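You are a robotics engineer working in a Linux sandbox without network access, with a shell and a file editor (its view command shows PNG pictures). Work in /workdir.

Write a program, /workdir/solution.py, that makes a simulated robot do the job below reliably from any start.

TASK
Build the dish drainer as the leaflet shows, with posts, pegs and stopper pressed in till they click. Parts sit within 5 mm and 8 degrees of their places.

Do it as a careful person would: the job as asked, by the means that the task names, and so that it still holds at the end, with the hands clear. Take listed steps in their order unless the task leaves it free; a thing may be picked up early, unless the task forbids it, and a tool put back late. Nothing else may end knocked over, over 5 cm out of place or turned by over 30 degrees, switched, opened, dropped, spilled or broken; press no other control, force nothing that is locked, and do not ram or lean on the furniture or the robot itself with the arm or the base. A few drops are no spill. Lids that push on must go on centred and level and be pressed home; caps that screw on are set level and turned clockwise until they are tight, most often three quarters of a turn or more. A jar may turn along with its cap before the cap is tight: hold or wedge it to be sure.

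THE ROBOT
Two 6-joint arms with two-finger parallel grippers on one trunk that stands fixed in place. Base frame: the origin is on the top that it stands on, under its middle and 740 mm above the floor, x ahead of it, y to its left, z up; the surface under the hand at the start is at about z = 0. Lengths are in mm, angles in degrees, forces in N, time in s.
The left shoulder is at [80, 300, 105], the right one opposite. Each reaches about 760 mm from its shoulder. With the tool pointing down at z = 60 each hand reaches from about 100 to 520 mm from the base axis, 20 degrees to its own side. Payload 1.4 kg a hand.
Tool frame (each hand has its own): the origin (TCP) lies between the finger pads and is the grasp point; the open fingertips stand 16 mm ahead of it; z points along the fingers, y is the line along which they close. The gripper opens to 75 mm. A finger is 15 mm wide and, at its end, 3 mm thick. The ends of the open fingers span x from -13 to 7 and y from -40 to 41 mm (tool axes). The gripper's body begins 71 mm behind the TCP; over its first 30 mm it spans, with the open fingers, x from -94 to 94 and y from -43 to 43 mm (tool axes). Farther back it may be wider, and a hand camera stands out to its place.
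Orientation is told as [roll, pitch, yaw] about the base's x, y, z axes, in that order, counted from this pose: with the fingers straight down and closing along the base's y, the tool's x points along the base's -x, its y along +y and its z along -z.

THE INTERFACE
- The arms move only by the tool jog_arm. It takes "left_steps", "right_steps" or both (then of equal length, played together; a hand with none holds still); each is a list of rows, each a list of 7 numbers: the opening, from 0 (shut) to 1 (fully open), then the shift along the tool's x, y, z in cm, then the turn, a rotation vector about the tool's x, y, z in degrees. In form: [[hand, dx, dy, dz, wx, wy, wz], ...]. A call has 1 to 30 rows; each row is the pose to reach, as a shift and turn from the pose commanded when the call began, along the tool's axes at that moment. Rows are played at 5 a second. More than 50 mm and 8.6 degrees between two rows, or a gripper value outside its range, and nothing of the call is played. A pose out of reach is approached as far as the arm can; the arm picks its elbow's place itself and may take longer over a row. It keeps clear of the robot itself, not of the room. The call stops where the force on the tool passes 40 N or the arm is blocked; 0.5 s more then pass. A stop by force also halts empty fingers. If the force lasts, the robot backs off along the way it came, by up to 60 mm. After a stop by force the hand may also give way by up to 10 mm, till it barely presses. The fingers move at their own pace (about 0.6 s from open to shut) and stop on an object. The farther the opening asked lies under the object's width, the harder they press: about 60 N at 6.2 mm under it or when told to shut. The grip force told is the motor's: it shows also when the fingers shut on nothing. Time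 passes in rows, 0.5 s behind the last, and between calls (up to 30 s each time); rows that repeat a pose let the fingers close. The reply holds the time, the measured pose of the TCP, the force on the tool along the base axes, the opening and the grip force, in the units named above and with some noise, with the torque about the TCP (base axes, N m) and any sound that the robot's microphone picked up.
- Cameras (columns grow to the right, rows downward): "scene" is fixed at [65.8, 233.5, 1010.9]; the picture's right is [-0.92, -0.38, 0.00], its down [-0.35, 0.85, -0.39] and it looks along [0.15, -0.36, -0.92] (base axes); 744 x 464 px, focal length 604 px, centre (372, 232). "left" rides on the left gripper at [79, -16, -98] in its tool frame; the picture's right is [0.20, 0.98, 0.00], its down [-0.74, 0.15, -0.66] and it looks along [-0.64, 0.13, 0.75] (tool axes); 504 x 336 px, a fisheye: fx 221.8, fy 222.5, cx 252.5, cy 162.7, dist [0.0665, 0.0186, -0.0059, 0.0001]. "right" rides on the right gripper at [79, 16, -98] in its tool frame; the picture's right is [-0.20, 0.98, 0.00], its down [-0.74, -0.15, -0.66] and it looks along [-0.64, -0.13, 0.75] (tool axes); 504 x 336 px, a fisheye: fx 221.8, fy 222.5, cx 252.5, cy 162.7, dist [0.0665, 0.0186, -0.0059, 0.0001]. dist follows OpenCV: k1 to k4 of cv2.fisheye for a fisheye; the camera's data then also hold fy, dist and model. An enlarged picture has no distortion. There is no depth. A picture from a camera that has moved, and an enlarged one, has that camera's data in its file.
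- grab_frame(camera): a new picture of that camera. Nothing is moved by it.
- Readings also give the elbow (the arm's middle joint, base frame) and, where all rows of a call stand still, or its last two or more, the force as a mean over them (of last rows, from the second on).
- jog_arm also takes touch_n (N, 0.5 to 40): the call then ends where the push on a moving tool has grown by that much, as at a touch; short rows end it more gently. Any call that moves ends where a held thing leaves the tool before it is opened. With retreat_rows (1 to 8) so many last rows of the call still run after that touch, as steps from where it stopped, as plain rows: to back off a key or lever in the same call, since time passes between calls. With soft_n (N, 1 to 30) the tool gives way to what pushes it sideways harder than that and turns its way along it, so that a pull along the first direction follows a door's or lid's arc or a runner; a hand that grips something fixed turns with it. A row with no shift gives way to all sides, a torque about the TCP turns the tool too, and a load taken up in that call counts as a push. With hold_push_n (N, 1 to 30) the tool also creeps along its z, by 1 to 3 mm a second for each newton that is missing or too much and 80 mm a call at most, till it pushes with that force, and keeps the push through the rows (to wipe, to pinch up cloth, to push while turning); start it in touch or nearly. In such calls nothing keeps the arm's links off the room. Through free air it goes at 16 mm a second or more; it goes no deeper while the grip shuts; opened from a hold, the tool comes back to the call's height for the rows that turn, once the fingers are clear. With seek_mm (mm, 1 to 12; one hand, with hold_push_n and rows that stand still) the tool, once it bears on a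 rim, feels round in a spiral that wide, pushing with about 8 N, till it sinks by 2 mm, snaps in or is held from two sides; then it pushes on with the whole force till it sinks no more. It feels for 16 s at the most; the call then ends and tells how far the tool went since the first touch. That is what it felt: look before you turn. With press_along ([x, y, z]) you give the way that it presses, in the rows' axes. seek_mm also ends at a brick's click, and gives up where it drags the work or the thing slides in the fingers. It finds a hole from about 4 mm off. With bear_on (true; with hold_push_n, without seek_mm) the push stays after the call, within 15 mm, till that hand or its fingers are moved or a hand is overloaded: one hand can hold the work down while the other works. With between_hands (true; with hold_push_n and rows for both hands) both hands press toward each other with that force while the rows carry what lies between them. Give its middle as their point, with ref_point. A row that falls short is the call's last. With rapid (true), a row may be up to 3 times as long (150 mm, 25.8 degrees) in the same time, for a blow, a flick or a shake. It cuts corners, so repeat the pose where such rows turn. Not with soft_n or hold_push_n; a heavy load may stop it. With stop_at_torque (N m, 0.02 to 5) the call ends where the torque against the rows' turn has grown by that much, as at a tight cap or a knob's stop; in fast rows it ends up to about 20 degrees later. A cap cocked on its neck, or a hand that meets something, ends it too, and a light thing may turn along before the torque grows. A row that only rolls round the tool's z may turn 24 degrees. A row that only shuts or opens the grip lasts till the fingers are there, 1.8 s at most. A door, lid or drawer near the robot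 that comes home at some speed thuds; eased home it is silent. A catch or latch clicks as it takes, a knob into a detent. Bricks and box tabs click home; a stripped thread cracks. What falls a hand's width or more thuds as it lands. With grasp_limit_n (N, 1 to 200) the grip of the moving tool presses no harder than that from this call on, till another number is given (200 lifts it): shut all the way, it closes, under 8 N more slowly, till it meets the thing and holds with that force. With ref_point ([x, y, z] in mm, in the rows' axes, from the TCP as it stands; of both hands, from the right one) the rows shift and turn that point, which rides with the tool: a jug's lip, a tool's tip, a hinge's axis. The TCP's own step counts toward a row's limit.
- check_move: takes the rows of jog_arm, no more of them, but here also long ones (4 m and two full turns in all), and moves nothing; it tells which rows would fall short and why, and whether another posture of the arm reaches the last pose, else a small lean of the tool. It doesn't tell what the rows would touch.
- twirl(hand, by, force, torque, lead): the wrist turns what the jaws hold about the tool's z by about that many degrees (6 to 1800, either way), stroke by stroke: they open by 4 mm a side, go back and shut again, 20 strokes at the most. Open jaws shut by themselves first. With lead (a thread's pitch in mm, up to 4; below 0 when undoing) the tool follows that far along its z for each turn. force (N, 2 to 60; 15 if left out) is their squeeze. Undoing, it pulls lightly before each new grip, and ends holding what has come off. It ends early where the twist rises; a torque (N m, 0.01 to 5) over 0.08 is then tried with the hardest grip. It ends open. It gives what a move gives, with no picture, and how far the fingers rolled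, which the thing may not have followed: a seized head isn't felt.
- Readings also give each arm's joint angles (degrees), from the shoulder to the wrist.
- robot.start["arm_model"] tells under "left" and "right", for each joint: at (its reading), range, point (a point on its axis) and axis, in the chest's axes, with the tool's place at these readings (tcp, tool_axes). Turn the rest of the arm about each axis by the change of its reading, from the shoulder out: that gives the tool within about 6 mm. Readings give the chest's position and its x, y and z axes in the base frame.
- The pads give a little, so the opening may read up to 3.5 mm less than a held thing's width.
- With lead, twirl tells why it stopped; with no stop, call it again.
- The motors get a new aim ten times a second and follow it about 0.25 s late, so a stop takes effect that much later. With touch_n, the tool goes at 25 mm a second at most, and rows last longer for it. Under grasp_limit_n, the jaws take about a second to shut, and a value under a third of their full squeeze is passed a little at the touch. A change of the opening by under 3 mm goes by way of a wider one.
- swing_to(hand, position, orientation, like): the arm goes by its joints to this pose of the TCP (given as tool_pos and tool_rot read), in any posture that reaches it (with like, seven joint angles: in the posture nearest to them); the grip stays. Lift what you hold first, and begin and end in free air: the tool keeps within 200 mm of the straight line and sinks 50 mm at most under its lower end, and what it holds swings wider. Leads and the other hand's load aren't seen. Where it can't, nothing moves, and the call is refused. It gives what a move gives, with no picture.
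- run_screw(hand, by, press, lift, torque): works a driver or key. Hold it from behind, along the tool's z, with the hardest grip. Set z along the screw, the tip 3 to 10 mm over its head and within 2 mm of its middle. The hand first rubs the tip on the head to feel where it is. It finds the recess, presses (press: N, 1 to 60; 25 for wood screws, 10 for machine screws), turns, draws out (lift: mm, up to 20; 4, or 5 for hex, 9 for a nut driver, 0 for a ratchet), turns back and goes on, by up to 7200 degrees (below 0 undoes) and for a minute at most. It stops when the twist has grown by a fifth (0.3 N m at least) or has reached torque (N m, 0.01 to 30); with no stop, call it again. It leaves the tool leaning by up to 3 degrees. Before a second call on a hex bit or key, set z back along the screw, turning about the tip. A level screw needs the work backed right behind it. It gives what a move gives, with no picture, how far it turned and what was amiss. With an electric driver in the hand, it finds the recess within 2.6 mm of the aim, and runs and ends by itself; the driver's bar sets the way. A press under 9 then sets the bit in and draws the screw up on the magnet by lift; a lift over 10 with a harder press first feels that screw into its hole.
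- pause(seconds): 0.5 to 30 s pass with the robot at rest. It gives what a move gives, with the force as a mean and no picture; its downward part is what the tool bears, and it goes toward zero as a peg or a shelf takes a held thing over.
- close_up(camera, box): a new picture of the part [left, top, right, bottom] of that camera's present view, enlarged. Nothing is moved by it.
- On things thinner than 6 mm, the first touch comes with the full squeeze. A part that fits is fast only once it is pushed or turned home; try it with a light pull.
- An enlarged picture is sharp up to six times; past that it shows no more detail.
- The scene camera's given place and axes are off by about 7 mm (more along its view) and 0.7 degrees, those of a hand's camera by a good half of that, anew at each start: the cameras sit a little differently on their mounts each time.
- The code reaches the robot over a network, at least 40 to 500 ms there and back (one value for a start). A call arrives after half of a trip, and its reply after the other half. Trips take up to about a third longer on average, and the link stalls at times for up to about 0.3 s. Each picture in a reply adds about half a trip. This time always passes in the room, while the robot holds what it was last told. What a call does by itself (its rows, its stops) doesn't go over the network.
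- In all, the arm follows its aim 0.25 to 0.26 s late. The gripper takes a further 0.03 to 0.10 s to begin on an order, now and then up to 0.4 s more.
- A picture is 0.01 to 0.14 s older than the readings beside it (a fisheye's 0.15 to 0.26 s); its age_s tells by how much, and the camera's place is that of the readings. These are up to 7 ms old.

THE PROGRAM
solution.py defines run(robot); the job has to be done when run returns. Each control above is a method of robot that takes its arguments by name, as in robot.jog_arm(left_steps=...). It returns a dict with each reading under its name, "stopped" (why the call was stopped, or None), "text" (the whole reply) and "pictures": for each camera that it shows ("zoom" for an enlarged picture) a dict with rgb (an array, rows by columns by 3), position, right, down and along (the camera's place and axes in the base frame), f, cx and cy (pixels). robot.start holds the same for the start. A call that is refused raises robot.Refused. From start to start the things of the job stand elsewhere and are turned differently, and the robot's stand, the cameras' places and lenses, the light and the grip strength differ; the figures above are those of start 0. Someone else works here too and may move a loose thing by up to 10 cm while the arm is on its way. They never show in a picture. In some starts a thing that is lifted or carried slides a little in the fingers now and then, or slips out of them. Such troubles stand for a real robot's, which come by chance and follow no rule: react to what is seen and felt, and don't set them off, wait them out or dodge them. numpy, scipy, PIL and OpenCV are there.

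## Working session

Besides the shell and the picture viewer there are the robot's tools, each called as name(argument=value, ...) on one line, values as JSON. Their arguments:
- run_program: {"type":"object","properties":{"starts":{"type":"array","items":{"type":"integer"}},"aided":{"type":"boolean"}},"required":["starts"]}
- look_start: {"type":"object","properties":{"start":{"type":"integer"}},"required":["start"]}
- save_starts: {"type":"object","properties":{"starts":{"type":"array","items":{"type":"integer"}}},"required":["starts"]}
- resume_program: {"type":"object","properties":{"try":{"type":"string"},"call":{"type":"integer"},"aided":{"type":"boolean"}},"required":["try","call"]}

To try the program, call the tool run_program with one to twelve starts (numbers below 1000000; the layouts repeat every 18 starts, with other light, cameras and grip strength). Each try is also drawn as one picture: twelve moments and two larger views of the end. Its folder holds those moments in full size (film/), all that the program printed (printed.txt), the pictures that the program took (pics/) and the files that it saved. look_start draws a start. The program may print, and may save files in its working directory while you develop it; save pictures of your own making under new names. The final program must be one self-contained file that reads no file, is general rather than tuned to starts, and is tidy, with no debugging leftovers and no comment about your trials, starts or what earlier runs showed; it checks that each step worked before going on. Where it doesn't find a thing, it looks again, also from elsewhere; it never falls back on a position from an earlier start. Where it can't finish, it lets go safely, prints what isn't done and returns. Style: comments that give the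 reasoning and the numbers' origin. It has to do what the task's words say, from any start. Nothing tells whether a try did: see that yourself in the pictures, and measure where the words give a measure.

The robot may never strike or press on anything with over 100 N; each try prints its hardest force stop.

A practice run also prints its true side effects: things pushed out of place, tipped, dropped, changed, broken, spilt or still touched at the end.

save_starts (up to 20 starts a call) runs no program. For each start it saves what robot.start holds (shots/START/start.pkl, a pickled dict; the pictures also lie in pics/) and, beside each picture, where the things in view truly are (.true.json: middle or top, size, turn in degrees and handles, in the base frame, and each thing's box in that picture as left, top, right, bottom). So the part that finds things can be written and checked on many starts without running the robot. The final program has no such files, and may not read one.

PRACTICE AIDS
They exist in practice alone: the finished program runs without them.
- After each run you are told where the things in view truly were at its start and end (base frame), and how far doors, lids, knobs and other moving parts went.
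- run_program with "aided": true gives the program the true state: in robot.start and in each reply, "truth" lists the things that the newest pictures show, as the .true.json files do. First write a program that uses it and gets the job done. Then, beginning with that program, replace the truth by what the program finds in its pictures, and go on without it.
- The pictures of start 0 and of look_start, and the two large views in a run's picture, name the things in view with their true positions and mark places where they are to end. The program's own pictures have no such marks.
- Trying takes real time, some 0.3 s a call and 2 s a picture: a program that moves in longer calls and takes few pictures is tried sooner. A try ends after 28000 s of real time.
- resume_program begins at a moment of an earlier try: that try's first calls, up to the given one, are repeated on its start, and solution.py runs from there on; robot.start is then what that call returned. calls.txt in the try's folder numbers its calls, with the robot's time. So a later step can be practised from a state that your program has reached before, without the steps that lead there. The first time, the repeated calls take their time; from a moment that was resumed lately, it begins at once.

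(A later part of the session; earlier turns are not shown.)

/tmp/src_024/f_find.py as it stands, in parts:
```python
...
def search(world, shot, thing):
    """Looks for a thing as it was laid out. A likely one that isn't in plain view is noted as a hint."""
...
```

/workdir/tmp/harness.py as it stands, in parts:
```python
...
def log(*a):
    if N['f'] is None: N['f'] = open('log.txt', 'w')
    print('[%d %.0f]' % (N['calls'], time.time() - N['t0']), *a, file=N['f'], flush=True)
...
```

```bash
cd /workdir; cat src/c_parts.py; grep -n "SHADE" -n src/*.py; cat tmp/harness.py; cat tmp/m3.py; cat tmp/w9.py; cat tmp/lg.sh
```

```text
# ---------------------------------------------------------------- the kit
# All sizes are in mm, measured in close-ups. A part's origin is the middle of its foot, z is up.
# On the tray, x runs along its length towards the cups.

TRAY_TOP = 21.0   # top of the sockets and of the two hole strips
TRAY_CORNERS = [(sx * 143.0, sy * 83.0) for sx in (1, -1) for sy in (1, -1)]
TRAY_BOSSES = [(51.0, y) for y in (48.0, 0.0, -48.0)]
TRAY_SLOTS = [-118.0 + 27.0 * i for i in range(6)]
TRAY_POCKETS = [(104.0, 34.0), (104.0, -34.0)]
LEG = 40.0        # half the distance between a hoop's legs
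PLUG = 14.0       # length of the plug under a post, a peg, the stopper or a hoop's leg
SHOULDER = 61.0   # height of a seated post's shoulder, which carries the rails
PIN_TOP = 92.0
RAIL = 14.0       # a rail's height; it is 18 wide
LEAFLET_LEAN = 31.5
JAR_LID = 105.0   # mean height of the lids of the neighbouring kit's jars
BENCH = 785.0     # from those jars to the wall on the right
HOLDER_PLACES = [flat(-132 + 44 * i, 0, z=7) for i in range(7)]  # one empty hole, four posts, two pegs
RACK_PLACES = [flat(-90 + 36 * i, 0, z=7) for i in range(6)]
# The leaflet's steps 2 to 8. The hoops go in from the right, so that the hand has room on its left.
SEATS = ([('stopper', flat(*TRAY_BOSSES[1], z=7))]
         + [('hoop', flat(x, 0, z=7)) for x in TRAY_SLOTS[::-1]]
         + [('post', flat(*at, z=7)) for at in TRAY_CORNERS]
         + [('peg', flat(*at, z=7)) for at in TRAY_BOSSES[::2]]
         + [('cup', flat(*at, z=5)) for at in TRAY_POCKETS]
         + [('long rail', flat(0, y, 0, SHOULDER)) for y in (83, -83)]
         + [('short rail', flat(x, 0, 90, SHOULDER + RAIL)) for x in (143, -143)])
# How far each part goes down from where it meets its hole or pin.
DEPTH = {'stopper': PLUG, 'post': PLUG, 'peg': PLUG, 'hoop': PLUG, 'cup': 12.0,
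         'long rail': PIN_TOP - SHOULDER, 'short rail': PIN_TOP - SHOULDER - RAIL}
PLUGGED = ('stopper', 'post', 'peg')
RAILS = {'long rail': 308.0, 'short rail': 188.0}  # lengths; the holes are 11 from the ends
STEADY = ('cup', *RAILS)  # these can be stood on the table
# The points that have to find a hole or a pin, and how far off they may be: the hole's mouth less the tip.
TIPS = {kind: np.zeros((1, 3)) for kind in PLUGGED}
TIPS.update({'hoop': np.array([[0, LEG, 0], [0, -LEG, 0]]), 'cup': np.array([[20, 24, 0], [-20, -24, 0]])})
TIPS.update({kind: np.array([[s * (length / 2 - 11), 0, 0] for s in (1, -1)]) for kind, length in RAILS.items()})
CATCH = {'stopper': 2.2, 'post': 2.2, 'peg': 2.2, 'hoop': 1.6, 'cup': 2.2, 'long rail': 2.3, 'short rail': 2.3}
# How a part stands in its hole or on its pins: a hoop may lean sideways, a cup may turn a little.
IN_HOLE = {kind: spread((0.4, 0.4, 0.3), (0.7, 0.7, 0)) for kind in PLUGGED}
IN_HOLE.update({'hoop': spread((0.4, 0.35, 0.3), (0.25, 2.5, 0.4)), 'cup': spread((1.2, 1.2, 0.3), (0.4, 0.4, 2))})
CLICKED = spread((0.15, 0.15, 0.1), (0.2, 0.2, 0))
IN_HOLE.update({kind: spread((0.6, 0.6, 0.4), (1.0, 0.3, 0.3)) for kind in RAILS})


def lying(height, middle, turn):
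    """A part turned over, with the point `middle` up its axis at that height above the origin."""
    return pose((0, 0, height), turn) @ pose((0, 0, -middle))


# The ways in which a part comes to rest after a fall.
FALLEN = {
    'stopper': [lying(10, 20, ry(100.4)), lying(19, 19, ry(180))],
    'post': [lying(8, 42, ry(90))], 'peg': [lying(7.9, 53, ry(91))], 'hoop': [lying(5, 42, ry(90))],
    'cup': [lying(22, 40, ry(88)), lying(26, 40, ry(88) @ rz(90)), lying(40, 40, ry(180))],
    **dict.fromkeys(RAILS, [lying(9, RAIL / 2, rx(90))]),
}


def tray_shape():
    faces = []
    for y in (LEG, -LEG):
        faces.append(oblong(79.5, 9, TRAY_TOP, at=(-50.5, y)))
        faces += [ring(4.5, TRAY_TOP, at=(x, y))[::-1] for x in TRAY_SLOTS]
    for at in TRAY_POCKETS:
        faces += [oblong(24.8, 28.8, 16.9, at=at), oblong(22.25, 26.25, 16.9, at=at)[::-1]]
    for at in TRAY_CORNERS + TRAY_BOSSES:
        faces += [ring(10.4, TRAY_TOP, at=at), ring(5.95, TRAY_TOP, at=at)[::-1]]
    hull = np.vstack([oblong(155, 95, 0, 11.5), oblong(159.8, 99.9, 16.5, 11.5)])
    return Shape('teal', [hull], [(face, 'teal top') for face in faces], low=True)


def arch(*half):
    """A hoop's centre line from its one half, given as (y, z) pairs."""
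    return np.array([(0, y, z) for y, z in half] + [(0, -y, z) for y, z in half[::-1]], float)


def hoop_shape():
    path = arch((LEG, 15.3), (LEG, 40), (39.9, 52), (37.1, 61), (33, 67.2), (28.2, 71.4), (20, 74.9), (10, 75.5))
    a = np.arange(12)[:, None] * np.pi / 6
    rings = [p + 4.85 * (np.cos(a) * [1, 0, 0] + np.sin(a) * np.cross(d, [1, 0, 0]))
             for p, d in zip(path, unit(np.gradient(path, axis=0)))]
    tips = [turned((3, 0), (3.7, 2.5), (3.7, 15.3)) + [0, y, 0] for y in (LEG, -LEG)]
    return Shape('white', [np.vstack(rings[i:i + 2]) for i in range(len(rings) - 1)] + tips)


def rail_shape(length, outline):
    holes = [ring(4.85, RAIL, at=(s * (length / 2 - 11), 0))[::-1] for s in (1, -1)]
    faces = [oblong(length / 2, 8.95, RAIL)] + holes
    return Shape('white', [block(length / 2, 9, 0, RAIL)], [(face, 'white') for face in faces], outline)


def rolled_rail_shape(length):
    face = oblong(RAIL / 2, length / 2, 9, at=(RAIL / 2, 0))[:, [1, 2, 0]]
    return Shape('white', [block(length / 2, 9, 0, RAIL)], [(face, 'white')], outline=False, up=1)


def board_shape(hx, hy, height, radius, holes):
    faces = [oblong(hx, hy, height)] + [ring(radius, height, at=at)[::-1] for at in holes]
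    return Shape('wood', [block(hx, hy, 0, height)], [(face, 'wood') for face in faces], outline=False, low=True)


def cup_shape():
    wall = np.vstack([oblong(18.7, 22.8, 0, 5), oblong(20.5, 24.6, 2.5, 7), oblong(23.1, 27, 79, 7), oblong(22.1, 26, 80, 6)])
    return Shape('pink', [wall], [(oblong(20.6, 24.6, 78.8, 5)[::-1], 'pink top')])


PLUG_PIECE = turned((3.8, 0), (5, 1.9), (5, PLUG))
SHAPES = {
    'tray': tray_shape(),
    'rack': board_shape(106, 53, 20, 4.5, [(T[0, 3], y) for T in RACK_PLACES for y in (LEG, -LEG)]),
    'holder': board_shape(150, 18, 21, 5.5, [T[:2, 3] for T in HOLDER_PLACES]),
    'stopper': Shape('black', [PLUG_PIECE, turned((10.5, PLUG), (10.5, 18)), turned((7.2, 18), (7.2, 36), (6, 38))]),
    'hoop': hoop_shape(),
    'post': Shape('yellow', [PLUG_PIECE, turned((8, PLUG), (8, 54)), turned((4.1, 54), (4.1, 82), (2.5, 85))]),
    'peg': Shape('purple', [PLUG_PIECE, turned((8.5, PLUG), (7, 99.5), (6, 103), (2.8, 105.8))]),
    'cup': cup_shape(),
    **{kind: rail_shape(length, True) for kind, length in RAILS.items()},
    # On the table only a rail's upper face shows, as its sides are just as grey.
    **{'laid ' + kind: rail_shape(length, False) for kind, length in RAILS.items()},
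    **{'rolled ' + kind: rolled_rail_shape(length) for kind, length in RAILS.items()},
    'jar': Shape('blue', [turned((31, 0), (31, 105), (25, 110))]),
    'leaflet': Shape('paper', [block(0.5, 210, 0, 297) @ ry(LEAFLET_LEAN).T], low=True),  # A3
}
# What shows of a part that stands in a hole.
SHAPES.update({'sunk ' + kind: Shape(SHAPES[kind].colour,
                                     [np.maximum(p, [-np.inf, -np.inf, DEPTH[kind]]) for p in SHAPES[kind].pieces],
                                     SHAPES[kind].faces) for kind in PLUGGED + ('hoop', 'cup')})


def finger_pieces(opening):
    """The two fingers in the tool's frame, as the hand camera sees them."""
    tip = np.array([[6.4, -0.1, 14.5], [6.3, 3, 15.6], [-5.4, 0, 14.6], [-5, 3.7, 16]])
    waist = np.array([[6.2, 8, -12], [9.7, 1, -12.1], [-29.4, 0.7, -12.1]])
    root = np.array([[-56.8, 3.1, -58], [6, 27.4, -58], [-10.9, 2, -58], [-58.9, 30, -58]])
    return [(np.vstack(p) + [0, opening / 2, 0]) * [1, side, 1]
            for side in (1, -1) for p in ((tip, waist), (waist, root))]


# For keeping clear of them, things are sets of rounded boxes: (pose, half sizes, radius).

def slab(centre, half, r=0.0, R=None):
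    return pose(centre, R), np.array(half, float) - r, r


def rod(a, b, r):
    a, b = np.array(a, float), np.array(b, float)
    z = unit(b - a)
    x = unit(np.cross(z, [0.3, 0.9, 0.1]))
    return slab((a + b) / 2, [r, r, r + np.linalg.norm(b - a) / 2], r, np.stack([x, np.cross(z, x), z], 1))


def rods(path, r):
    return [rod(a, b, r) for a, b in zip(path, path[1:])]


SOLIDS = {
    'tray': [slab((0, 0, 2), (158, 98, 2))] + [slab((*at, 9), (25, 29, 8)) for at in TRAY_POCKETS]
            + [slab((*at, 11), (10.4, 10.4, 10), 5) for at in TRAY_CORNERS + TRAY_BOSSES]
            + [piece for s in (1, -1) for piece in (slab((s * 157.5, 0, 9), (2.5, 100, 8)),
                                                    slab((0, s * 97.5, 9), (160, 2.5, 8)),
                                                    slab((-50.5, s * LEG, 11), (79.5, 9, 10)))],
    'rack': [slab((0, 0, 10), (106, 53, 10))],
    'holder': [slab((0, 0, 10.5), (150, 18, 10.5))],
    'stopper': [rod((0, 0, 5), (0, 0, 12), 5), rod((0, 0, 20), (0, 0, 31), 7.2)]
               + rods(ring(8.5, 16, 8)[[*range(8), 0]], 2),
    'hoop': rods(arch((LEG, 5), (LEG, 55), (33, 68), (20, 75)), 5),
    'post': [rod((0, 0, 5), (0, 0, 12), 5), rod((0, 0, 20), (0, 0, 48), 8), rod((0, 0, 54), (0, 0, 81), 4)],
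    'peg': [rod((0, 0, 5), (0, 0, 12), 5), rod((0, 0, 20), (0, 0, 98), 8)],
    'cup': [slab((s * 21.5, 0, 40), (1.5, 27, 40), 1.5) for s in (1, -1)]
           + [slab((0, s * 25.5, 40), (23, 1.5, 40), 1.5) for s in (1, -1)],
    **{kind: [slab((0, 0, 7), (length / 2, 9, 7), 3)] for kind, length in RAILS.items()},
    'jar': [slab((0, 0, 50), (19, 32, 62), 12, rz(turn)) for turn in (0, 60, 120)],
    'leaflet': [slab(ry(LEAFLET_LEAN) @ [20, 0, 150], (22, 212, 150), 0, ry(LEAFLET_LEAN))],
}
src/b_vision.py:124:SHADE = 0.5
src/b_vision.py:325:            slope[m] = np.linalg.norm(drop * scale - SHADE * (drop * scale * own).sum(-1, keepdims=True) * own, axis=-1)


# ---- development harness (not in the final program)
import pickle, sys, types, os, time, io
np.set_printoptions(precision=2, suppress=True, linewidth=220)
_mod = types.ModuleType('sol'); sys.modules['sol'] = _mod
for _k, _v in list(globals().items()):
    if isinstance(_v, type) and _v.__module__ == __name__: _v.__module__ = 'sol'; setattr(_mod, _k, _v)
LOG = []; N = dict(calls=0, shots=0, t0=time.time(), f=None)
def log(*a):
    if N['f'] is None: N['f'] = open('log.txt', 'w')
    print('[%d %.0f]' % (N['calls'], time.time() - N['t0']), *a, file=N['f'], flush=True)
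class P(pickle.Pickler):
    def persistent_id(self, o):
        if isinstance(o, Spy): return 'robot'
        if isinstance(o, Shape):
            for k, v in SHAPES.items():
                if v is o: return k
class U(pickle.Unpickler):
    robot = None
    def persistent_load(self, k): return U.robot if k == 'robot' else SHAPES[k]
def dump(o, path):
    with open(path, 'wb') as f: P(f).dump(o)
def undump(path): return U(open(path, 'rb')).load()
class Spy:
    def __init__(s, robot): s.r = robot; s.start = robot.start; s.Refused = robot.Refused; s.rec = []
    def __getattr__(s, k):
        f = getattr(s.r, k)
        def g(**a):
            if time.time() - N['t0'] > LIMIT: raise RuntimeError('harness time limit')
            N['calls'] += 1; t = time.time(); r = f(**a)
            s.rec.append((N['calls'], k, a, {x: y for x, y in r.items() if x != 'pictures'}, time.time() - t))
            if k == 'jog_arm' and (len(a) > 1 or r['stopped']): log('  text', {x: y for x, y in a.items() if 'steps' not in x}, '|', brief(r['text']))
            return r
        return g
def brief(text):
    return ' / '.join(l for l in text.split('\n') if not l.startswith(('left_', 'right_', 'chest', 't:', 'left joints', 'right joints')))[:600]
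def keep(job, shot, pic):
    N['shots'] += 1; shot.no = N['calls']; os.makedirs('st', exist_ok=True)
    b = job.world.belief; full = b.P; b.P = full.astype(np.float32)
    small = {**pic, 'rgb': cv2.imencode('.jpg', np.asarray(pic['rgb']), [1, 98, cv2.IMWRITE_JPEG_SAMPLING_FACTOR, cv2.IMWRITE_JPEG_SAMPLING_FACTOR_444])[1]}
    if KEEP: dump((job.world, shot.name, small, shot.view.gain, shot.aim), 'st/shot%04d.pkl' % N['calls'])
    b.P = full
def show(job, shot):
    if KEEP: cv2.imwrite('st/fit%04d.jpg' % shot.no, draw(job.world, shot, 2)[..., ::-1], [1, 70])
def mark(job, name):
    os.makedirs('st', exist_ok=True); log('MARK', name); dump(job, 'st/job%04d.pkl' % N['calls'])
def overlay(view,body,T,others=(),blocked=None,s=2,img=None,col=None):
    X,tan,kind=edge_points(view,body,T,others,blocked)
    if img is None: img=cv2.resize(view.rgb,None,fx=s,fy=s,interpolation=cv2.INTER_CUBIC)
    if len(X)==0: return img
    uv,n=edge_pixels(view,T,X,tan); off,p=find_edges(view,uv,n,kind,2)
    for a,o,pp in zip(uv,off,p):
        c=col or ((0,255,0) if abs(o)<0.9 and pp>0.03 else (255,0,0))
        cv2.circle(img,tuple(np.round(((a+0.5)*s-0.5)*16).astype(int)),12,c,-1,cv2.LINE_AA,4)
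    return img
def draw(world,shot,s=1):
    im=cv2.resize(np.ascontiguousarray(shot.view.rgb),None,fx=s,fy=s,interpolation=cv2.INTER_CUBIC); back=inv(shot.pose())
    for t in world.known():
        T=back@t.pose()
        if T[2,3]>10: overlay(shot.view,Body(t.shape),T,world.hiding(shot,T,extent(t.shape),[t]),shot.blocked,s,im)
    for j in world.jars:
        cv2.polylines(im,[(shot.pixels(ring(28,j[2],at=j[:2]))*s).astype(np.int32)],True,(255,255,0))
    if world.wall: cv2.polylines(im,[(shot.pixels(np.linspace(2*world.wall[0]-world.wall[1],1.5*world.wall[1]-.5*world.wall[0],20))*s).astype(np.int32)],False,(255,255,0))
    return im
KEEP = True; LIMIT = 7500
whole_job = run
def run(robot):
    spy = Spy(robot); U.robot = spy
    try: main(spy)
    except Exception:
        import traceback; log(traceback.format_exc()); print(traceback.format_exc()[-600:])
    finally: pickle.dump(spy.rec, open('rec.pkl', 'wb'))
def main(robot):
    whole_job(robot)
import glob,re,sys,collections
pat=sys.argv[1] if len(sys.argv)>1 else '02[2-4]_*'
tot=collections.Counter(); bad=collections.defaultdict(list)
for d in sorted(glob.glob('/workdir/runs/'+pat)):
    kind=None
    for l in open(d+'/log.txt'):
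        m=re.search(r'PLAN (\w+( rail)?) ',l)
        if m: kind=m.group(1)
        m=re.search(r'\]  in (\[\[.*\]\]) (\[.*\]) (True|False)',l)
        if m:
            tot[kind]+=1
            if m.group(3)=='False': bad[kind].append((d[-6:].split('t')[-1],l.split()[0][1:],m.group(1),m.group(2)))
for k in tot:
    print(k,tot[k],len(bad[k]))
    for b in bad[k]: print('    ',*b)
#!/bin/bash
# lg.sh RUN|RUN_startK FROM TO [see|all]
f=$(ls -d /workdir/runs/$1* | head -1)/log.txt
awk -v a=${2:-0} -v b=${3:-99999} '{n=substr($1,2)+0; if($1 !~ /^\[/ || (n>=a && n<=b)) print}' $f | if [ -z "$4" ]; then grep -v -e '   lag' -e '  try' -e '  route [0-9]' -e 'text {' -e '  see'; elif [ "$4" = see ]; then grep -v -e '   lag' -e '  try' -e '  route [0-9]'; else cat; fi | cut -c1-230
```

```bash
cd /workdir; sed -n 215,437p src/b_vision.py
```

```text
def edge_points(view, body, T, others=(), blocked=None, spacing=3.5, most=900):
    """The visible edge points of `body` at camera-frame pose T: places, tangents and kinds.

    All pieces, also those of `others` (colour, silhouettes), are painted far to near to tell what is hidden.
    """
    layers = [(s.colour, silhouettes(view, s, T @ L)) for s, L in body.members] + list(others)
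    X, tan, kind, owner, sharp = [], [], [], [], []
    for k, (shape, L) in enumerate(body.members):
        eye = inv(T @ L)[:3, 3]
        loops = [(loop, shape.colour, False) for _, loop, _ in layers[k][1] if shape.outline]
        loops += [(loop[::-1], name, True) for loop, name in shape.faces if (eye - loop[0])[shape.up] > 5]
        for loop, name, is_face in loops:
            p, t = along_loop(loop, spacing * max(np.linalg.norm(eye), 60.0) / view.f[0])
            X.append(apply(L, p))
            tan.append(t @ L[:3, :3].T)
            kind += [name] * len(p)
            owner += [k + 1] * len(p)
            sharp += [is_face] * len(p)
    if not X:
        return np.zeros((0, 3)), np.zeros((0, 3)), np.array([], str)
    ids = np.zeros((view.h, view.w), np.uint8)
    paint = [(far, k + 1, uv) for k, (_, pieces) in enumerate(layers) for far, _, uv in pieces]
    for _, k, uv in sorted(paint, key=lambda item: -item[0]):
        cv2.fillPoly(ids, [uv], k, shift=4)
    if blocked is not None:
        ids[blocked] = 255
    X, tan, kind, owner, sharp = np.vstack(X), np.vstack(tan), np.array(kind), np.array(owner), np.array(sharp)
    uv, normal = edge_pixels(view, T, X, tan)
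    ok = view.inside(uv) & (apply(T, X)[:, 2] > 5)

    def id_at(offset):
        px = np.round(uv + offset * normal).astype(int)
        return ids[np.clip(px[:, 1], 0, view.h - 1), np.clip(px[:, 0], 0, view.w - 1)]

    inner, outer = id_at(-1.5), id_at(2.2)
    colours = np.array([''] + [colour for colour, _ in layers] + [''] * (255 - len(layers)))
    ok &= (inner == owner) & (outer != 255)
    ok &= np.where(sharp, (outer == owner) | (outer == 0) | (colours[outer] == 'teal'),
                   colours[outer] != colours[owner])
    on_tray = np.isin(kind, ('white', 'pink', 'purple', 'yellow')) & (colours[outer] == 'teal')
    kind = np.where(on_tray, np.char.add(kind, ' on teal'), kind)
    keep = np.flatnonzero(ok)
    if len(keep) > most:
        keep = keep[np.linspace(0, len(keep) - 1, most).astype(int)]
    return X[keep], tan[keep], kind[keep]


def edge_pixels(view, T, X, tan):
    """Pixels and outward normals; loops run clockwise in the picture, so outward is to the left."""
    uv = view.project(apply(T, X))
    d = unit(view.project(apply(T, X + 0.2 * tan)) - uv)
    return uv, np.stack([d[:, 1], -d[:, 0]], 1)


def nudged(T, x):
    """T after a shift x[:3] and a turn x[3:] along its own axes."""
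    return T @ pose(x[:3], rot(x[3:]))


def twist(A, B):
    """The nudge that takes A to B."""
    D = inv(A) @ B
    return np.r_[D[:3, 3], rotvec(D)]


def adjoint(T):
    """Maps a small motion along the axes of T's own frame to the frame that T is given in."""
    R, p = T[:3, :3], T[:3, 3]
    A = np.zeros((6, 6))
    A[:3, :3] = A[3:, 3:] = R
    A[:3, 3:] = np.cross(p, R.T).T
    return A


def spread(shift, turn):
    """Covariance of a pose that is unsure by `shift` (mm) and `turn` (degrees)."""
    return np.diag(np.r_[np.broadcast_to(shift, 3), np.radians(np.broadcast_to(turn, 3))] ** 2)


def moved_to(cov, T):
    """A covariance along the axes of T's own frame, for the frame that T is given in."""
    return adjoint(T) @ cov @ adjoint(T).T


def pixel_rates(view, T, X):
    """How each point's pixel moves with a nudge of T: points by 2 by 6."""
    uv = view.project(apply(T, X))
    steps = np.diag([0.01] * 3 + [1e-4] * 3)
    return np.stack([(view.project(apply(nudged(T, s), X)) - uv) / s.sum() for s in steps], -1)


def find_edges(view, uv, normal, kind, reach):
    """Along each normal, the offset to the best edge of its kind, and that edge's strength."""
    s = np.arange(-reach - 2.5, reach + 2.51, 0.5)
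    line = uv[:, None] + s[None, :, None] * normal[:, None]
    side = np.stack([-normal[:, 1], normal[:, 0]], 1)[:, None]
    light = sum(look_up(view.light, line + k * side) for k in (-0.8, 0, 0.8)) / 3
    c = light ** (1 / 2.2)
    slope = np.zeros((len(uv), len(s) - 8))
    right = np.zeros_like(slope)
    for name in set(kind):
        m = kind == name
        colour, mix = EDGE_KINDS.get(name, (name, None))
        drop = light[m][:, 3:-5] - light[m][:, 5:-3]
        score = colour_score(c[m], colour)
        if mix is None:  # dark channels count for more, as they do in the picture's values
            usual = c[m].mean(1, keepdims=True) + 0.15
            scale = (usual.max(-1, keepdims=True) / usual) ** 1.2
            # A round part darkens towards its outline, so a change along its own colour counts for less.
            own = unit((light[m] * score[..., None] ** 2).sum(1, keepdims=True) * scale)
            slope[m] = np.linalg.norm(drop * scale - SHADE * (drop * scale * own).sum(-1, keepdims=True) * own, axis=-1)
            # The part may mirror the tray, or the tray may shine: one of the two scores tells them apart.
            scores = [score] + ([colour_score(c[m], 'tinged')] if name.endswith('on teal') else [])
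            right[m] = np.max([np.maximum(v[:, :-8], v[:, 1:-7]) * (1 - np.minimum(v[:, 8:], v[:, 7:-1])) for v in scores], 0)
        else:
            slope[m] = drop @ np.array(mix, np.float32)
            right[m] = np.maximum(score[:, :-8], score[:, 1:-7])
        if name == 'teal top':  # beyond it lies more of the tray or a hole
            right[m] *= np.maximum(score, soft(c[m].max(-1), 0.45, 0.3))[:, 8:]
    s = s[4:-4]
    peak = (slope[:, 1:-1] >= slope[:, :-2]) & (slope[:, 1:-1] > slope[:, 2:])
    power = np.where(peak, slope[:, 1:-1], 0) * right[:, 1:-1] / (2.2 * c.max(-1)[:, 5:-5] ** 1.2 + 0.05)
    best = np.argmax(np.sqrt(np.maximum(power, 0)) * np.exp(-0.5 * (s[1:-1] / reach) ** 2), 1)
    rows = np.arange(len(uv))
    a, b, d = (slope[rows, best + k] for k in range(3))
    offset = s[best + 1] + 0.25 * (a - d) / np.minimum(a - 2 * b + d, -1e-6)
    return np.clip(offset, -reach, reach), power[rows, best]


class Fit:
    """A body's pose in the camera's frame, and the share and count of its `total` edge points that matched.

    `info` and `pull` are what the picture alone tells: curvature and slope of its log-likelihood at T.
    """

    def __init__(self, T, info=None, pull=None, share=0.0, count=0, total=0):
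        self.T, self.info, self.pull = T, info, pull
        self.share, self.count, self.total = share, count, total
        self.surprise = 0.0  # the squared number of standard deviations from the expected pose

    def shows(self, least=0.45):
        return self.share > least and self.count >= 10

    def denies(self):
        """Enough of the body should be in sight, and it isn't."""
        return self.share < 0.3 and self.total >= 20


def refine(view, body, T, prior, cov, others=(), blocked=None, reaches=(6, 4, 2.5, 2, 2)):
    """Pulls the model's edges onto the picture's, held by the prior pose and its covariance."""
    hold = np.linalg.inv(cov + 1e-12 * np.eye(6))
    px = max(view.f[0] / 450, 1.0) if view.dist is None else 1.0
    for k, reach in enumerate(reaches):
        if k % 2 == 0:
            X, tan, kind = edge_points(view, body, T, others, blocked)
        if len(X) < 8:
            return Fit(T)
        uv, normal = edge_pixels(view, T, X, tan)
        offset, power = find_edges(view, uv, normal, kind, reach * px)
        J = np.einsum('ni,nij->nj', normal, pixel_rates(view, T, X))
        trust = soft(power, 0.015, 0.07)
        back, x = twist(T, prior), np.zeros(6)
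        for scale in (0.6, 0.35, 0.22):
            miss = offset - J @ x
            # Neighbouring points share their errors, so each counts as 0.7 px of noise.
            w = trust / (1 + (miss / (scale * reach * px)) ** 2) ** 2 / (0.7 * px) ** 2
            info = J.T @ (J * w[:, None])
            x = np.linalg.solve(info + hold, J.T @ (w * offset) + hold @ back)
        T = nudged(T, x)
    hit = (np.abs(offset - J @ x) < 0.9 * px) & (trust > 0.3)
    return Fit(T, info, J.T @ (w * (offset - J @ x)), float(hit.mean()), int(hit.sum()), len(hit))


def guesses(view, body, prior, cov, others=(), blocked=None, keep=4):
    """Likely poses: random draws from the prior, scored on blurred edges and drawn again more narrowly."""
    X, tan, kind = edge_points(view, body, prior, others, blocked, most=260)
    if len(X) < 8:
        return []
    rng = np.random.default_rng(1)
    uv, normal = edge_pixels(view, prior, X, tan)
    J = pixel_rates(view, prior, X)
    root = np.linalg.cholesky(cov + 1e-12 * np.eye(6))
    moves = J @ root
    metric = np.einsum('nij,nik->jk', moves, moves) / len(X)
    sizes, axes = np.linalg.eigh(metric)
    z, width = rng.normal(size=(1500, 6)) * 1.2, math.sqrt(sizes[-1])
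    if width < 1.5:  # within the reach of a plain refinement
        return []
    seen = np.ones((view.h, view.w), np.float32) if blocked is None else (~blocked).astype(np.float32)
    for blur in np.geomspace(max(width / 3.5, 1.5), 1.2, 3):
        at = uv + (z @ moves.reshape(-1, 6).T).reshape(len(z), -1, 2)
        score = -0.004 * len(X) * (z ** 2).sum(1)
        for name in set(kind):
            m = kind == name
            colour, mix = EDGE_KINDS.get(name, (name, None))
            level = 0.5 * view.colour(colour) if mix is None or name in ('teal', 'wood') else view.img @ np.float32(mix)
            level = cv2.GaussianBlur(level, (0, 0), blur)
            there = cv2.GaussianBlur(view.colour(colour) * seen, (0, 0), blur)
            step = blur * normal[m]
            drop = look_up(level, at[:, m] - step) - look_up(level, at[:, m] + step)
            score += (np.tanh(drop / 0.15) * look_up(there, at[:, m] - step) * view.inside(at[:, m], 0)).sum(1)
        ranked, best = z[np.argsort(-score)[:300]], []
        while len(ranked) and len(best) < 12:
            best.append(ranked[0])
            d = ranked - ranked[0]
            ranked = ranked[np.einsum('ni,ij,nj->n', d, metric, d) > (2 * blur) ** 2]
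        jitter = axes * np.minimum(0.7, 0.8 * blur / np.sqrt(np.maximum(sizes, 1e-9)))
        z = np.repeat(best, 80, 0)
        z += rng.normal(size=z.shape) @ jitter.T * (np.arange(len(z)) % 80 > 0)[:, None]
    return [nudged(prior, root @ b) for b in best[:keep]]


def locate(view, body, prior, cov, others=(), blocked=None):
    """The best fit of a body near its prior pose."""
    hold = np.linalg.inv(cov + 1e-12 * np.eye(6))
    fits = [refine(view, body, T, prior, cov, others, blocked)
            for T in [prior] + guesses(view, body, prior, cov, others, blocked)]
    for fit in fits:
        x = twist(prior, fit.T)
        fit.surprise = x @ hold @ x
    # Beyond a hundred, more edge points are no more proof: they share their errors.
    weight = 100 / max(100, *(fit.total for fit in fits))
    return max(fits, key=lambda fit: weight * fit.count * (0.5 + fit.share) - 0.7 * fit.surprise)
```

```bash
cd /workdir; cat > tmp/w10.py <<'E'
import glob,re,sys,collections,json
import numpy as np
pat=sys.argv[1] if len(sys.argv)>1 else '02[2-4]_*'
want=sys.argv[2] if len(sys.argv)>2 else 'cup'
for d in sorted(glob.glob('/workdir/runs/'+pat)):
    kind=None; tips=None; pushed=[]
    for l in open(d+'/log.txt'):
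        m=re.search(r'PLAN (\w+( rail)?) (\w+) (\S+) (\[.*?\]) (\[.*?\])',l)
        if m: kind=m.group(1); plan=m.groups()[2:]
        m=re.search(r'\]  tips (\[\[.*\]\]) (\S+)',l)
        if m: tips=(m.group(1),m.group(2)); pushed=[]
        m=re.search(r'\]  pushed (\[\[.*\]\]) (\[.*\])',l)
        if m: pushed.append(m.group(1)+m.group(2))
        m=re.search(r'\]  in (\[\[.*\]\]) (\[.*\]) (True|False)',l)
        if m and kind==want:
            t=np.array(json.loads(tips[0])); e=np.array(json.loads(m.group(1)))
            mid=t.mean(0)
            yaw=np.degrees(np.cross([20,24],(t[0]-t[1])[:2]/2)/(20**2+24**2))
            p=np.array(json.loads(pushed[0].split(']]')[0]+']]')) if pushed else e
            print(d[-2:],l.split()[0][1:],plan[0][0],plan[2].replace(' ',''),plan[3].replace('  ',' '),'| mid',np.round(mid[:2],1),'yaw %.1f'%yaw,'dbt',tips[1],'| p',np.round(p.mean(0),1),'| end',np.round(e.mean(0),1),m.group(2).replace('  ',' '),m.group(3))
E
python3 tmp/w10.py 2>/dev/null
```

```text
21 290 r [0.0.74.] [ 0.21 0.  -0.98] | mid [ 1.1 -0.2] yaw 0.2 dbt 0.94 | p [ 0.2 -1.1  8. ] | end [ 0.2 -1.1  8. ] [1.2 0. 4.6] False
21 301 r [0.0.74.] [ 0.21 0.  -0.98] | mid [0.6 0. ] yaw 0.1 dbt 0.6 | p [-0.2 -0.8  0.4] | end [-0.2 -0.8  0.4] [-2.6 -0.7 5.4] True
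21 321 r [0.-25.579.] [ 0.57 0.  -0.82] | mid [0.4 1.4] yaw 0.3 dbt 0.72 | p [0.5 0.1 0.7] | end [0.5 0.1 0.7] [-1.1 0.  1.7] True
28 315 r [21.5-0.79.] [ 0.  0.21 -0.98] | mid [-0.5 -1.1] yaw 0.3 dbt 0.52 | p [-0.7 -0.6  0.2] | end [-0.7 -0.6  0.2] [-5.6 -0.7 1.7] True
28 330 r [0.25.579.] [ 0.21 0.  -0.98] | mid [ 0.2 -0.7] yaw 0.0 dbt 0.73 | p [-0.6 -0.4 -0.2] | end [-0.6 -0.4 -0.2] [ 0.7 -0.5 5.4] True
18 253 r [21.5-0.79.] [ 0.  0.21 -0.98] | mid [ 1.  -0.2] yaw 0.1 dbt 0.59 | p [ 1.1 -0.8  7.8] | end [ 1.  -0.8 -0.4] [ 2.6 1. 12.1] True
18 273 r [21.5-0.79.] [ 0.  0.21 -0.98] | mid [-0.2  0.2] yaw 0.1 dbt 0.55 | p [-0.9 -0.1  0.5] | end [-0.9 -0.1  0.5] [ 2.3 -0.2 10.9] True
19 374 r [0.25.579.] [ 0.41 0.  -0.91] | mid [-0.2  1. ] yaw -0.1 dbt 0.56 | p [-0.4  0.2  1. ] | end [-0.4  0.2  1. ] [-0.4 0.1 7.7] True
19 394 r [0.25.579.] [ 0.57 0.  -0.82] | mid [0.  0.9] yaw 0.1 dbt 0.61 | p [0.4 0.1 4.9] | end [ 0.7  0.6 -0.2] [-2.7 -1.9 10. ] True
22 243 r [0.0.74.] [ 0.21 0.  -0.98] | mid [-0.6 -0.8] yaw -0.1 dbt 0.68 | p [-0.4 -0.2  8.2] | end [-0.5 -0.6  7.5] [ 1.8 -1.3 13. ] False
22 252 r [0.0.74.] [ 0.21 0.  -0.98] | mid [-0. -0.] yaw -0.1 dbt 0.49 | p [-0.3  0.2  0. ] | end [-0.3  0.2  0. ] [-2. -0.3 7.2] True
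22 275 r [21.5-0.79.] [ 0.  0.21 -0.98] | mid [ 0.  -0.2] yaw -0.3 dbt 0.51 | p [-0.2  0.   0.2] | end [-0.2  0.   0.2] [ 0.9 -1.1 7.2] True
24 268 r [0.0.74.] [ 0.41 0.  -0.91] | mid [-0.5 -1. ] yaw 0.2 dbt 0.72 | p [-0.4 -1.  11.2] | end [-0.4 -1.  11.2] [ 2.2 0.3 14.2] False
24 277 r [0.0.74.] [ 0.41 0.  -0.91] | mid [-1.  -0.2] yaw 0.1 dbt 0.52 | p [-0.6 -0.  -0.2] | end [-0.6 -0.  -0.2] [ 0.7 -0.3 9.8] True
24 293 r [21.5-0.79.] [ 0.  0.21 -0.98] | mid [-0.2  0.1] yaw 0.0 dbt 0.58 | p [-0.5  0.1  0. ] | end [-0.5  0.1  0. ] [ 2.1 -2.6 10.1] True
41 244 r [21.5-0.79.] [ 0.  0.41 -0.91] | mid [-0.1 -1. ] yaw 0.3 dbt 0.56 | p [ 0.2 -0.4  0.6] | end [ 0.2 -0.4  0.6] [-3.2 -1.  6.4] True
41 268 r [0.25.579.] [ 0.21 0.  -0.98] | mid [ 1.2 -0.4] yaw -0.3 dbt 0.52 | p [ 1.   0.6 11.8] | end [ 1.   0.6 11.8] [-1.3 -0.5 3.1] False
41 279 r [0.25.579.] [ 0.21 0.  -0.98] | mid [1.5 0. ] yaw 0.0 dbt 0.42 | p [ 0.6 -0.2  2. ] | end [ 0.6 -0.2  2. ] [-0.4 -1.1 1.5] True
26 342 r [21.5-0.79.] [ 0.  0.21 -0.98] | mid [-0.4 -1.4] yaw 0.1 dbt 0.51 | p [ 0.  -1.8 10.8] | end [ 0.  -1.8 10.8] [-2.6 -1.3 6. ] False
26 358 r [21.5-0.79.] [ 0.  0.21 -0.98] | mid [-0.4 -1.1] yaw 0.0 dbt 0.42 | p [-0.1 -1.2  7.8] | end [-0.4 -1.2  7.2] [-4.3 -2.9 8.7] False
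26 368 r [21.5-0.79.] [ 0.  0.21 -0.98] | mid [-0.4 -0.3] yaw 0.1 dbt 0.41 | p [0.2 0.  0. ] | end [0.2 0.  0. ] [-3.5 -1.4 2.2] True
26 386 r [-21.50.79.] [ 0.  0.21 -0.98] | mid [-0.4  0.8] yaw -0.1 dbt 0.5 | p [ 0.3  0.4 -0.9] | end [ 0.3  0.4 -0.9] [ 0.5 -0.4 10.4] True
27 362 r [0.0.74.] [ 0. 0. -1.] | mid [-6.8 -6.2] yaw 0.1 dbt 0.54 | p [-6.3 -7.2 28.4] | end [-6.3 -7.2 28.4] [-2.2 0.3 6.5] False
27 378 r [0.0.74.] [ 0. 0. -1.] | mid [-6.2 -5.2] yaw 0.1 dbt 0.41 | p [-5.9 -6.  28.2] | end [-5.9 -6.  28.2] [-4.3 -0.8 4.2] False
27 418 r [21.5-0.79.] [ 0.  0.21 -0.98] | mid [ 0.2 -1. ] yaw 0.1 dbt 0.55 | p [-0.2 -2.8 12.2] | end [-0.2 -2.8 12.2] [ 2.1 -0.8 13.7] False
27 429 r [21.5-0.79.] [ 0.  0.21 -0.98] | mid [ 0.  -0.2] yaw -0.1 dbt 0.45 | p [-0.6 -0.4  0.8] | end [-0.6 -0.4  0.8] [-0.8 -0.4 6.6] True
27 446 r [0.0.74.] [ 0. 0. -1.] | mid [-0.4 -0.2] yaw -0.1 dbt 0.57 | p [-0.4  0.1  1. ] | end [-0.4  0.1  1. ] [ 2.4 -1.  9.6] True
29 258 r [0.0.74.] [ 0.21 0.  -0.98] | mid [-0.2  0.3] yaw 0.0 dbt 0.68 | p [-1.6 -1.4 -1.3] | end [-1.6 -1.4 -1.3] [ 1.2 -0.6 9.7] True
29 276 r [21.5-0.79.] [ 0.  0.57 -0.82] | mid [-0.4 -0.4] yaw 0.1 dbt 0.63 | p [-0.2  2.6  9.6] | end [-0.2  2.6  9.6] [-1.9 -0.7 11.1] False
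29 286 r [21.5-0.79.] [ 0.  0.57 -0.82] | mid [0.  0.1] yaw 0.1 dbt 0.43 | p [-0.2  1.2  0.6] | end [-0.2  1.2  0.6] [-1.2 -0.2 0.6] True
31 252 r [0.25.579.] [ 0.57 0.  -0.82] | mid [-0.7 -0.9] yaw 0.0 dbt 0.56 | p [ 2.  -0.3  0.2] | end [ 2.  -0.3  0.2] [0.5 1.9 8.6] True
31 271 r [21.5-0.79.] [ 0.  0.71 -0.71] | mid [ 0.2 -0.6] yaw 0.1 dbt 0.77 | p [ 1.5  5.2 10.4] | end [ 1.5  5.2 10.4] [-2.6 -0.2 5.4] False
31 281 r [21.5-0.79.] [ 0.  0.71 -0.71] | mid [ 0.6 -0.6] yaw -0.1 dbt 0.44 | p [1.2 2.  0.6] | end [1.2 2.  0.6] [-2.1 1.3 -1.7] True
32 292 r [0.25.579.] [ 0.57 0.  -0.82] | mid [0.2 0.3] yaw -0.1 dbt 0.55 | p [ 1.6 -0.8 10.8] | end [ 1.6 -0.8 10.8] [-1.7 -1.3 8.4] False
32 306 r [0.25.579.] [ 0.57 0.  -0.82] | mid [0.5 1. ] yaw 0.1 dbt 0.41 | p [-0.2  0.8  8.4] | end [ 1.4  1.  -1.6] [-5.1 -3.2 14.5] True
32 327 r [0.0.74.] [ 0. 0. -1.] | mid [1.1 0. ] yaw 0.0 dbt 0.65 | p [ 1.5 -1.3  8.2] | end [ 1.5 -1.6  7.6] [ 2.  1.1 12. ] False
32 336 r [0.0.74.] [ 0. 0. -1.] | mid [ 0.2 -0.6] yaw 0.1 dbt 0.49 | p [ 0.8 -1.8 12. ] | end [ 0.8 -1.8 12. ] [-2.8 -0.4 2.8] False
32 346 r [0.0.74.] [ 0. 0. -1.] | mid [-0.4  1. ] yaw 0.0 dbt 0.47 | p [ 0.3 -1.   7.6] | end [ 0.4 -1.2  7.4] [-0.5 -0.9 9.5] False
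32 356 r [0.0.74.] [ 0. 0. -1.] | mid [ 1.  -0.7] yaw 0.0 dbt 0.48 | p [ 1.3 -1.3  8. ] | end [ 1.3 -1.4  7.5] [-0.4 -0.9 9.4] False
32 372 r [0.0.74.] [ 0. 0. -1.] | mid [ 0.2 -0. ] yaw -0.1 dbt 0.51 | p [ 0.4 -0.8  0.1] | end [ 0.4 -0.8  0.1] [ 0.8 -1.1 7.7] True
33 289 r [0.0.74.] [ 0.21 0.  -0.98] | mid [ 0.7 -0.4] yaw -0.2 dbt 0.65 | p [ 0.8 -0.6  3.2] | end [ 0.8 -0.6  3.2] [0.6 0. 0.2] True
33 307 r [0.0.74.] [ 0. 0. -1.] | mid [0.4 0.6] yaw -0.1 dbt 0.6 | p [ 0.3  0.6 -0.8] | end [ 0.3  0.6 -0.8] [ 0.3 -0.5 10. ] True
34 278 r [0.0.74.] [ 0.21 0.  -0.98] | mid [-0.2  0. ] yaw 0.0 dbt 0.64 | p [-0.4 -0.9 -1. ] | end [-0.4 -0.9 -1. ] [ 0.1 -0.1 8.5] True
34 297 r [21.5-0.79.] [ 0.  0.57 -0.82] | mid [-0.3 -1.3] yaw 0.0 dbt 0.59 | p [-0.4  0.6  3.2] | end [-0.4  0.6  3.2] [ 0.3 -0.6 1.5] True
35 264 r [0.0.74.] [ 0.21 0.  -0.98] | mid [-0.4 -0.4] yaw 0.1 dbt 0.66 | p [-0.1 -0.1  8.9] | end [-0.5 -0.3  7.9] [-0.2 -0.1 12.7] False
35 274 r [0.0.74.] [ 0.21 0.  -0.98] | mid [ 0.2 -1. ] yaw -0.1 dbt 0.51 | p [ 0.5 -1.  12.6] | end [ 0.5 -1.  12.6] [-2.1 -0.3 5.5] False
35 284 r [0.0.74.] [ 0.21 0.  -0.98] | mid [-0.8 -1. ] yaw 0.3 dbt 0.48 | p [-0.6 -0.4  8.9] | end [-0.5 -0.3  7.8] [-2.4 0.6 9.2] False
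35 294 r [0.0.74.] [ 0.21 0.  -0.98] | mid [-0.3 -1.1] yaw 0.0 dbt 0.5 | p [-0.3  0.2  2.7] | end [-0.3  0.2  2.7] [ 2.2 0.4 11.5] True
35 314 r [21.5-0.79.] [ 0.  0.57 -0.82] | mid [-0.8 -1. ] yaw -0.2 dbt 0.54 | p [0.6 2.  0.4] | end [0.6 2.  0.4] [-3.2 2.2 -0.4] True
37 306 r [0.25.579.] [ 0.41 0.  -0.91] | mid [0.  0.8] yaw 0.1 dbt 0.58 | p [-0.1  0.8 11.8] | end [-0.1  0.8 11.8] [-3.7 -0.6 3.5] False
37 318 r [0.25.579.] [ 0.41 0.  -0.91] | mid [1. 0.] yaw -0.3 dbt 0.4 | p [ 0.4 -0.8  0.4] | end [ 0.4 -0.8  0.4] [-0.2 -0.3 8.3] True
37 342 r [0.25.579.] [ 0.57 0.  -0.82] | mid [0.2 1.1] yaw 0.0 dbt 0.63 | p [-0.1 -0.1  8.2] | end [-0.1  0.4 -0.6] [ 0.7 -1.2 13. ] True
38 295 r [21.5-0.79.] [ 0.  0.41 -0.91] | mid [-1.2 -0.6] yaw -0.1 dbt 0.51 | p [-1.2 -0.2 11.6] | end [-1.2 -0.2 11.6] [ 0. -1.5 9.5] False
38 305 r [21.5-0.79.] [ 0.  0.41 -0.91] | mid [-0.9 -0.6] yaw 0.3 dbt 0.42 | p [-1.  -0.3 11.8] | end [-1.  -0.3 11.8] [ 1.6 -1.7 11. ] False
38 313 r [21.5-0.79.] [ 0.  0.41 -0.91] | mid [-0.6  0.2] yaw -0.1 dbt 0.41 | p [-0.6 -0.1  1.1] | end [-0.6 -0.1  1.1] [-3.3 -0.2 2.7] True
38 331 r [0.0.74.] [ 0. 0. -1.] | mid [ 1.  -0.2] yaw -0.2 dbt 0.57 | p [ 1.  -0.5 -0. ] | end [ 1.  -0.5 -0. ] [-3.5 -0.1 3.7] True
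39 307 r [0.0.74.] [ 0.21 0.  -0.98] | mid [-0.1  1. ] yaw 0.0 dbt 0.66 | p [0.  0.2 0.2] | end [0.  0.2 0.2] [-0.6 0.5 9.2] True
39 326 r [0.-25.579.] [ 0.57 0.  -0.82] | mid [-0.5  0.6] yaw 0.2 dbt 0.74 | p [ 3.2 -1.4 11. ] | end [ 3.2 -1.4 11. ] [-2.6 2.9 10.2] False
39 335 r [0.-25.579.] [ 0.57 0.  -0.82] | mid [ 0.2 -0.5] yaw 0.0 dbt 0.57 | p [ 4.9  0.1 11.6] | end [ 4.9  0.1 11.6] [-1.4 1.3 5.7] False
39 347 r [0.-25.579.] [ 0.57 0.  -0.82] | mid [ 0.6 -0.4] yaw -0.1 dbt 0.52 | p [ 3.2 -0.6  1. ] | end [ 3.2 -0.6  1. ] [-1.7 0.8 0.2] True
42 281 r [0.0.74.] [ 0.41 0.  -0.91] | mid [ 0.8 -0. ] yaw 0.1 dbt 0.96 | p [ 1.5  0.3 10.9] | end [ 1.5  0.3 10.9] [ 0.7 1.3 10.8] False
42 292 r [0.0.74.] [ 0.41 0.  -0.91] | mid [ 0.2 -1.4] yaw -0.1 dbt 0.49 | p [ 0.  -1.8 11.6] | end [ 0.  -1.8 11.6] [ 0.7 0. 10. ] False
42 300 r [0.0.74.] [ 0.41 0.  -0.91] | mid [-0.8  0.7] yaw 0.1 dbt 0.46 | p [-1.4  0.6 -0.2] | end [-1.4  0.6 -0.2] [-3.5 0.3 6.1] True
42 316 r [21.5-0.79.] [ 0.  0.21 -0.98] | mid [0.8 0.2] yaw -0.1 dbt 0.5 | p [ 0.4 -0.2 -0.2] | end [ 0.4 -0.2 -0.2] [ 0.8 -2.6 9.2] True
```

```bash
cd /workdir; for d in runs/0{1[5-9],2[0-4]}_*; do [ -f $d/log.txt ] && awk -v d=$d '/PLAN/{k=$4" "$5} /seek_mm/{t=$0} /sought/{print d, k, substr($0,1,110); sub(/.*\| /,"",t); print "      ", substr(t,1,330)}' $d/log.txt; done | tail -50
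```

```text
runs/017_start7 cup right [110 362]  sought [[2.6, 0.9, 12.1], [1.4, 2.0, 9.1]] [3.3 0.2 6.5] False
       the right tool went since the first touch: [-4.3, -2.5, -2.2]
runs/017_start7 cup right [117 402]  sought [[4.1, 4.1, 11.8], [2.7, 5.3, 10.2]] [ 1.   1.3 10.1] False
       the right tool went since the first touch: [0.4, -3.4, -1.5]
runs/017_start7 cup right [124 445]  sought [[2.8, 0.2, 11.9], [2.1, 0.9, 9.3]] [3.8 0.5 5.9] False
       the right tool went since the first touch: [-3.2, -2.9, -2.0]
runs/022_start21 peg right [235 838]  sought [[0.8, -0.4, 12.1]] [-4.  -1.7 11.7] False
       the right tool went since the first touch: [-0.7, 4.2, -0.3]
runs/022_start21 peg right [244 906]  sought [[0.9, 2.3, 12.4]] [-3.  -1.8 10.3] False
       the right tool went since the first touch: [-0.7, 4.2, -0.2]
runs/022_start21 peg right [255 973]  sought [[4.9, -1.3, 3.6]] [-0.6  0.6  3.5] False
       the right tool went since the first touch: [4.1, -4.6, -9.9] / stopped in row 10 (right hand): it sank and bears again, or is held from two sides; the commanded pose is now the measured one
```

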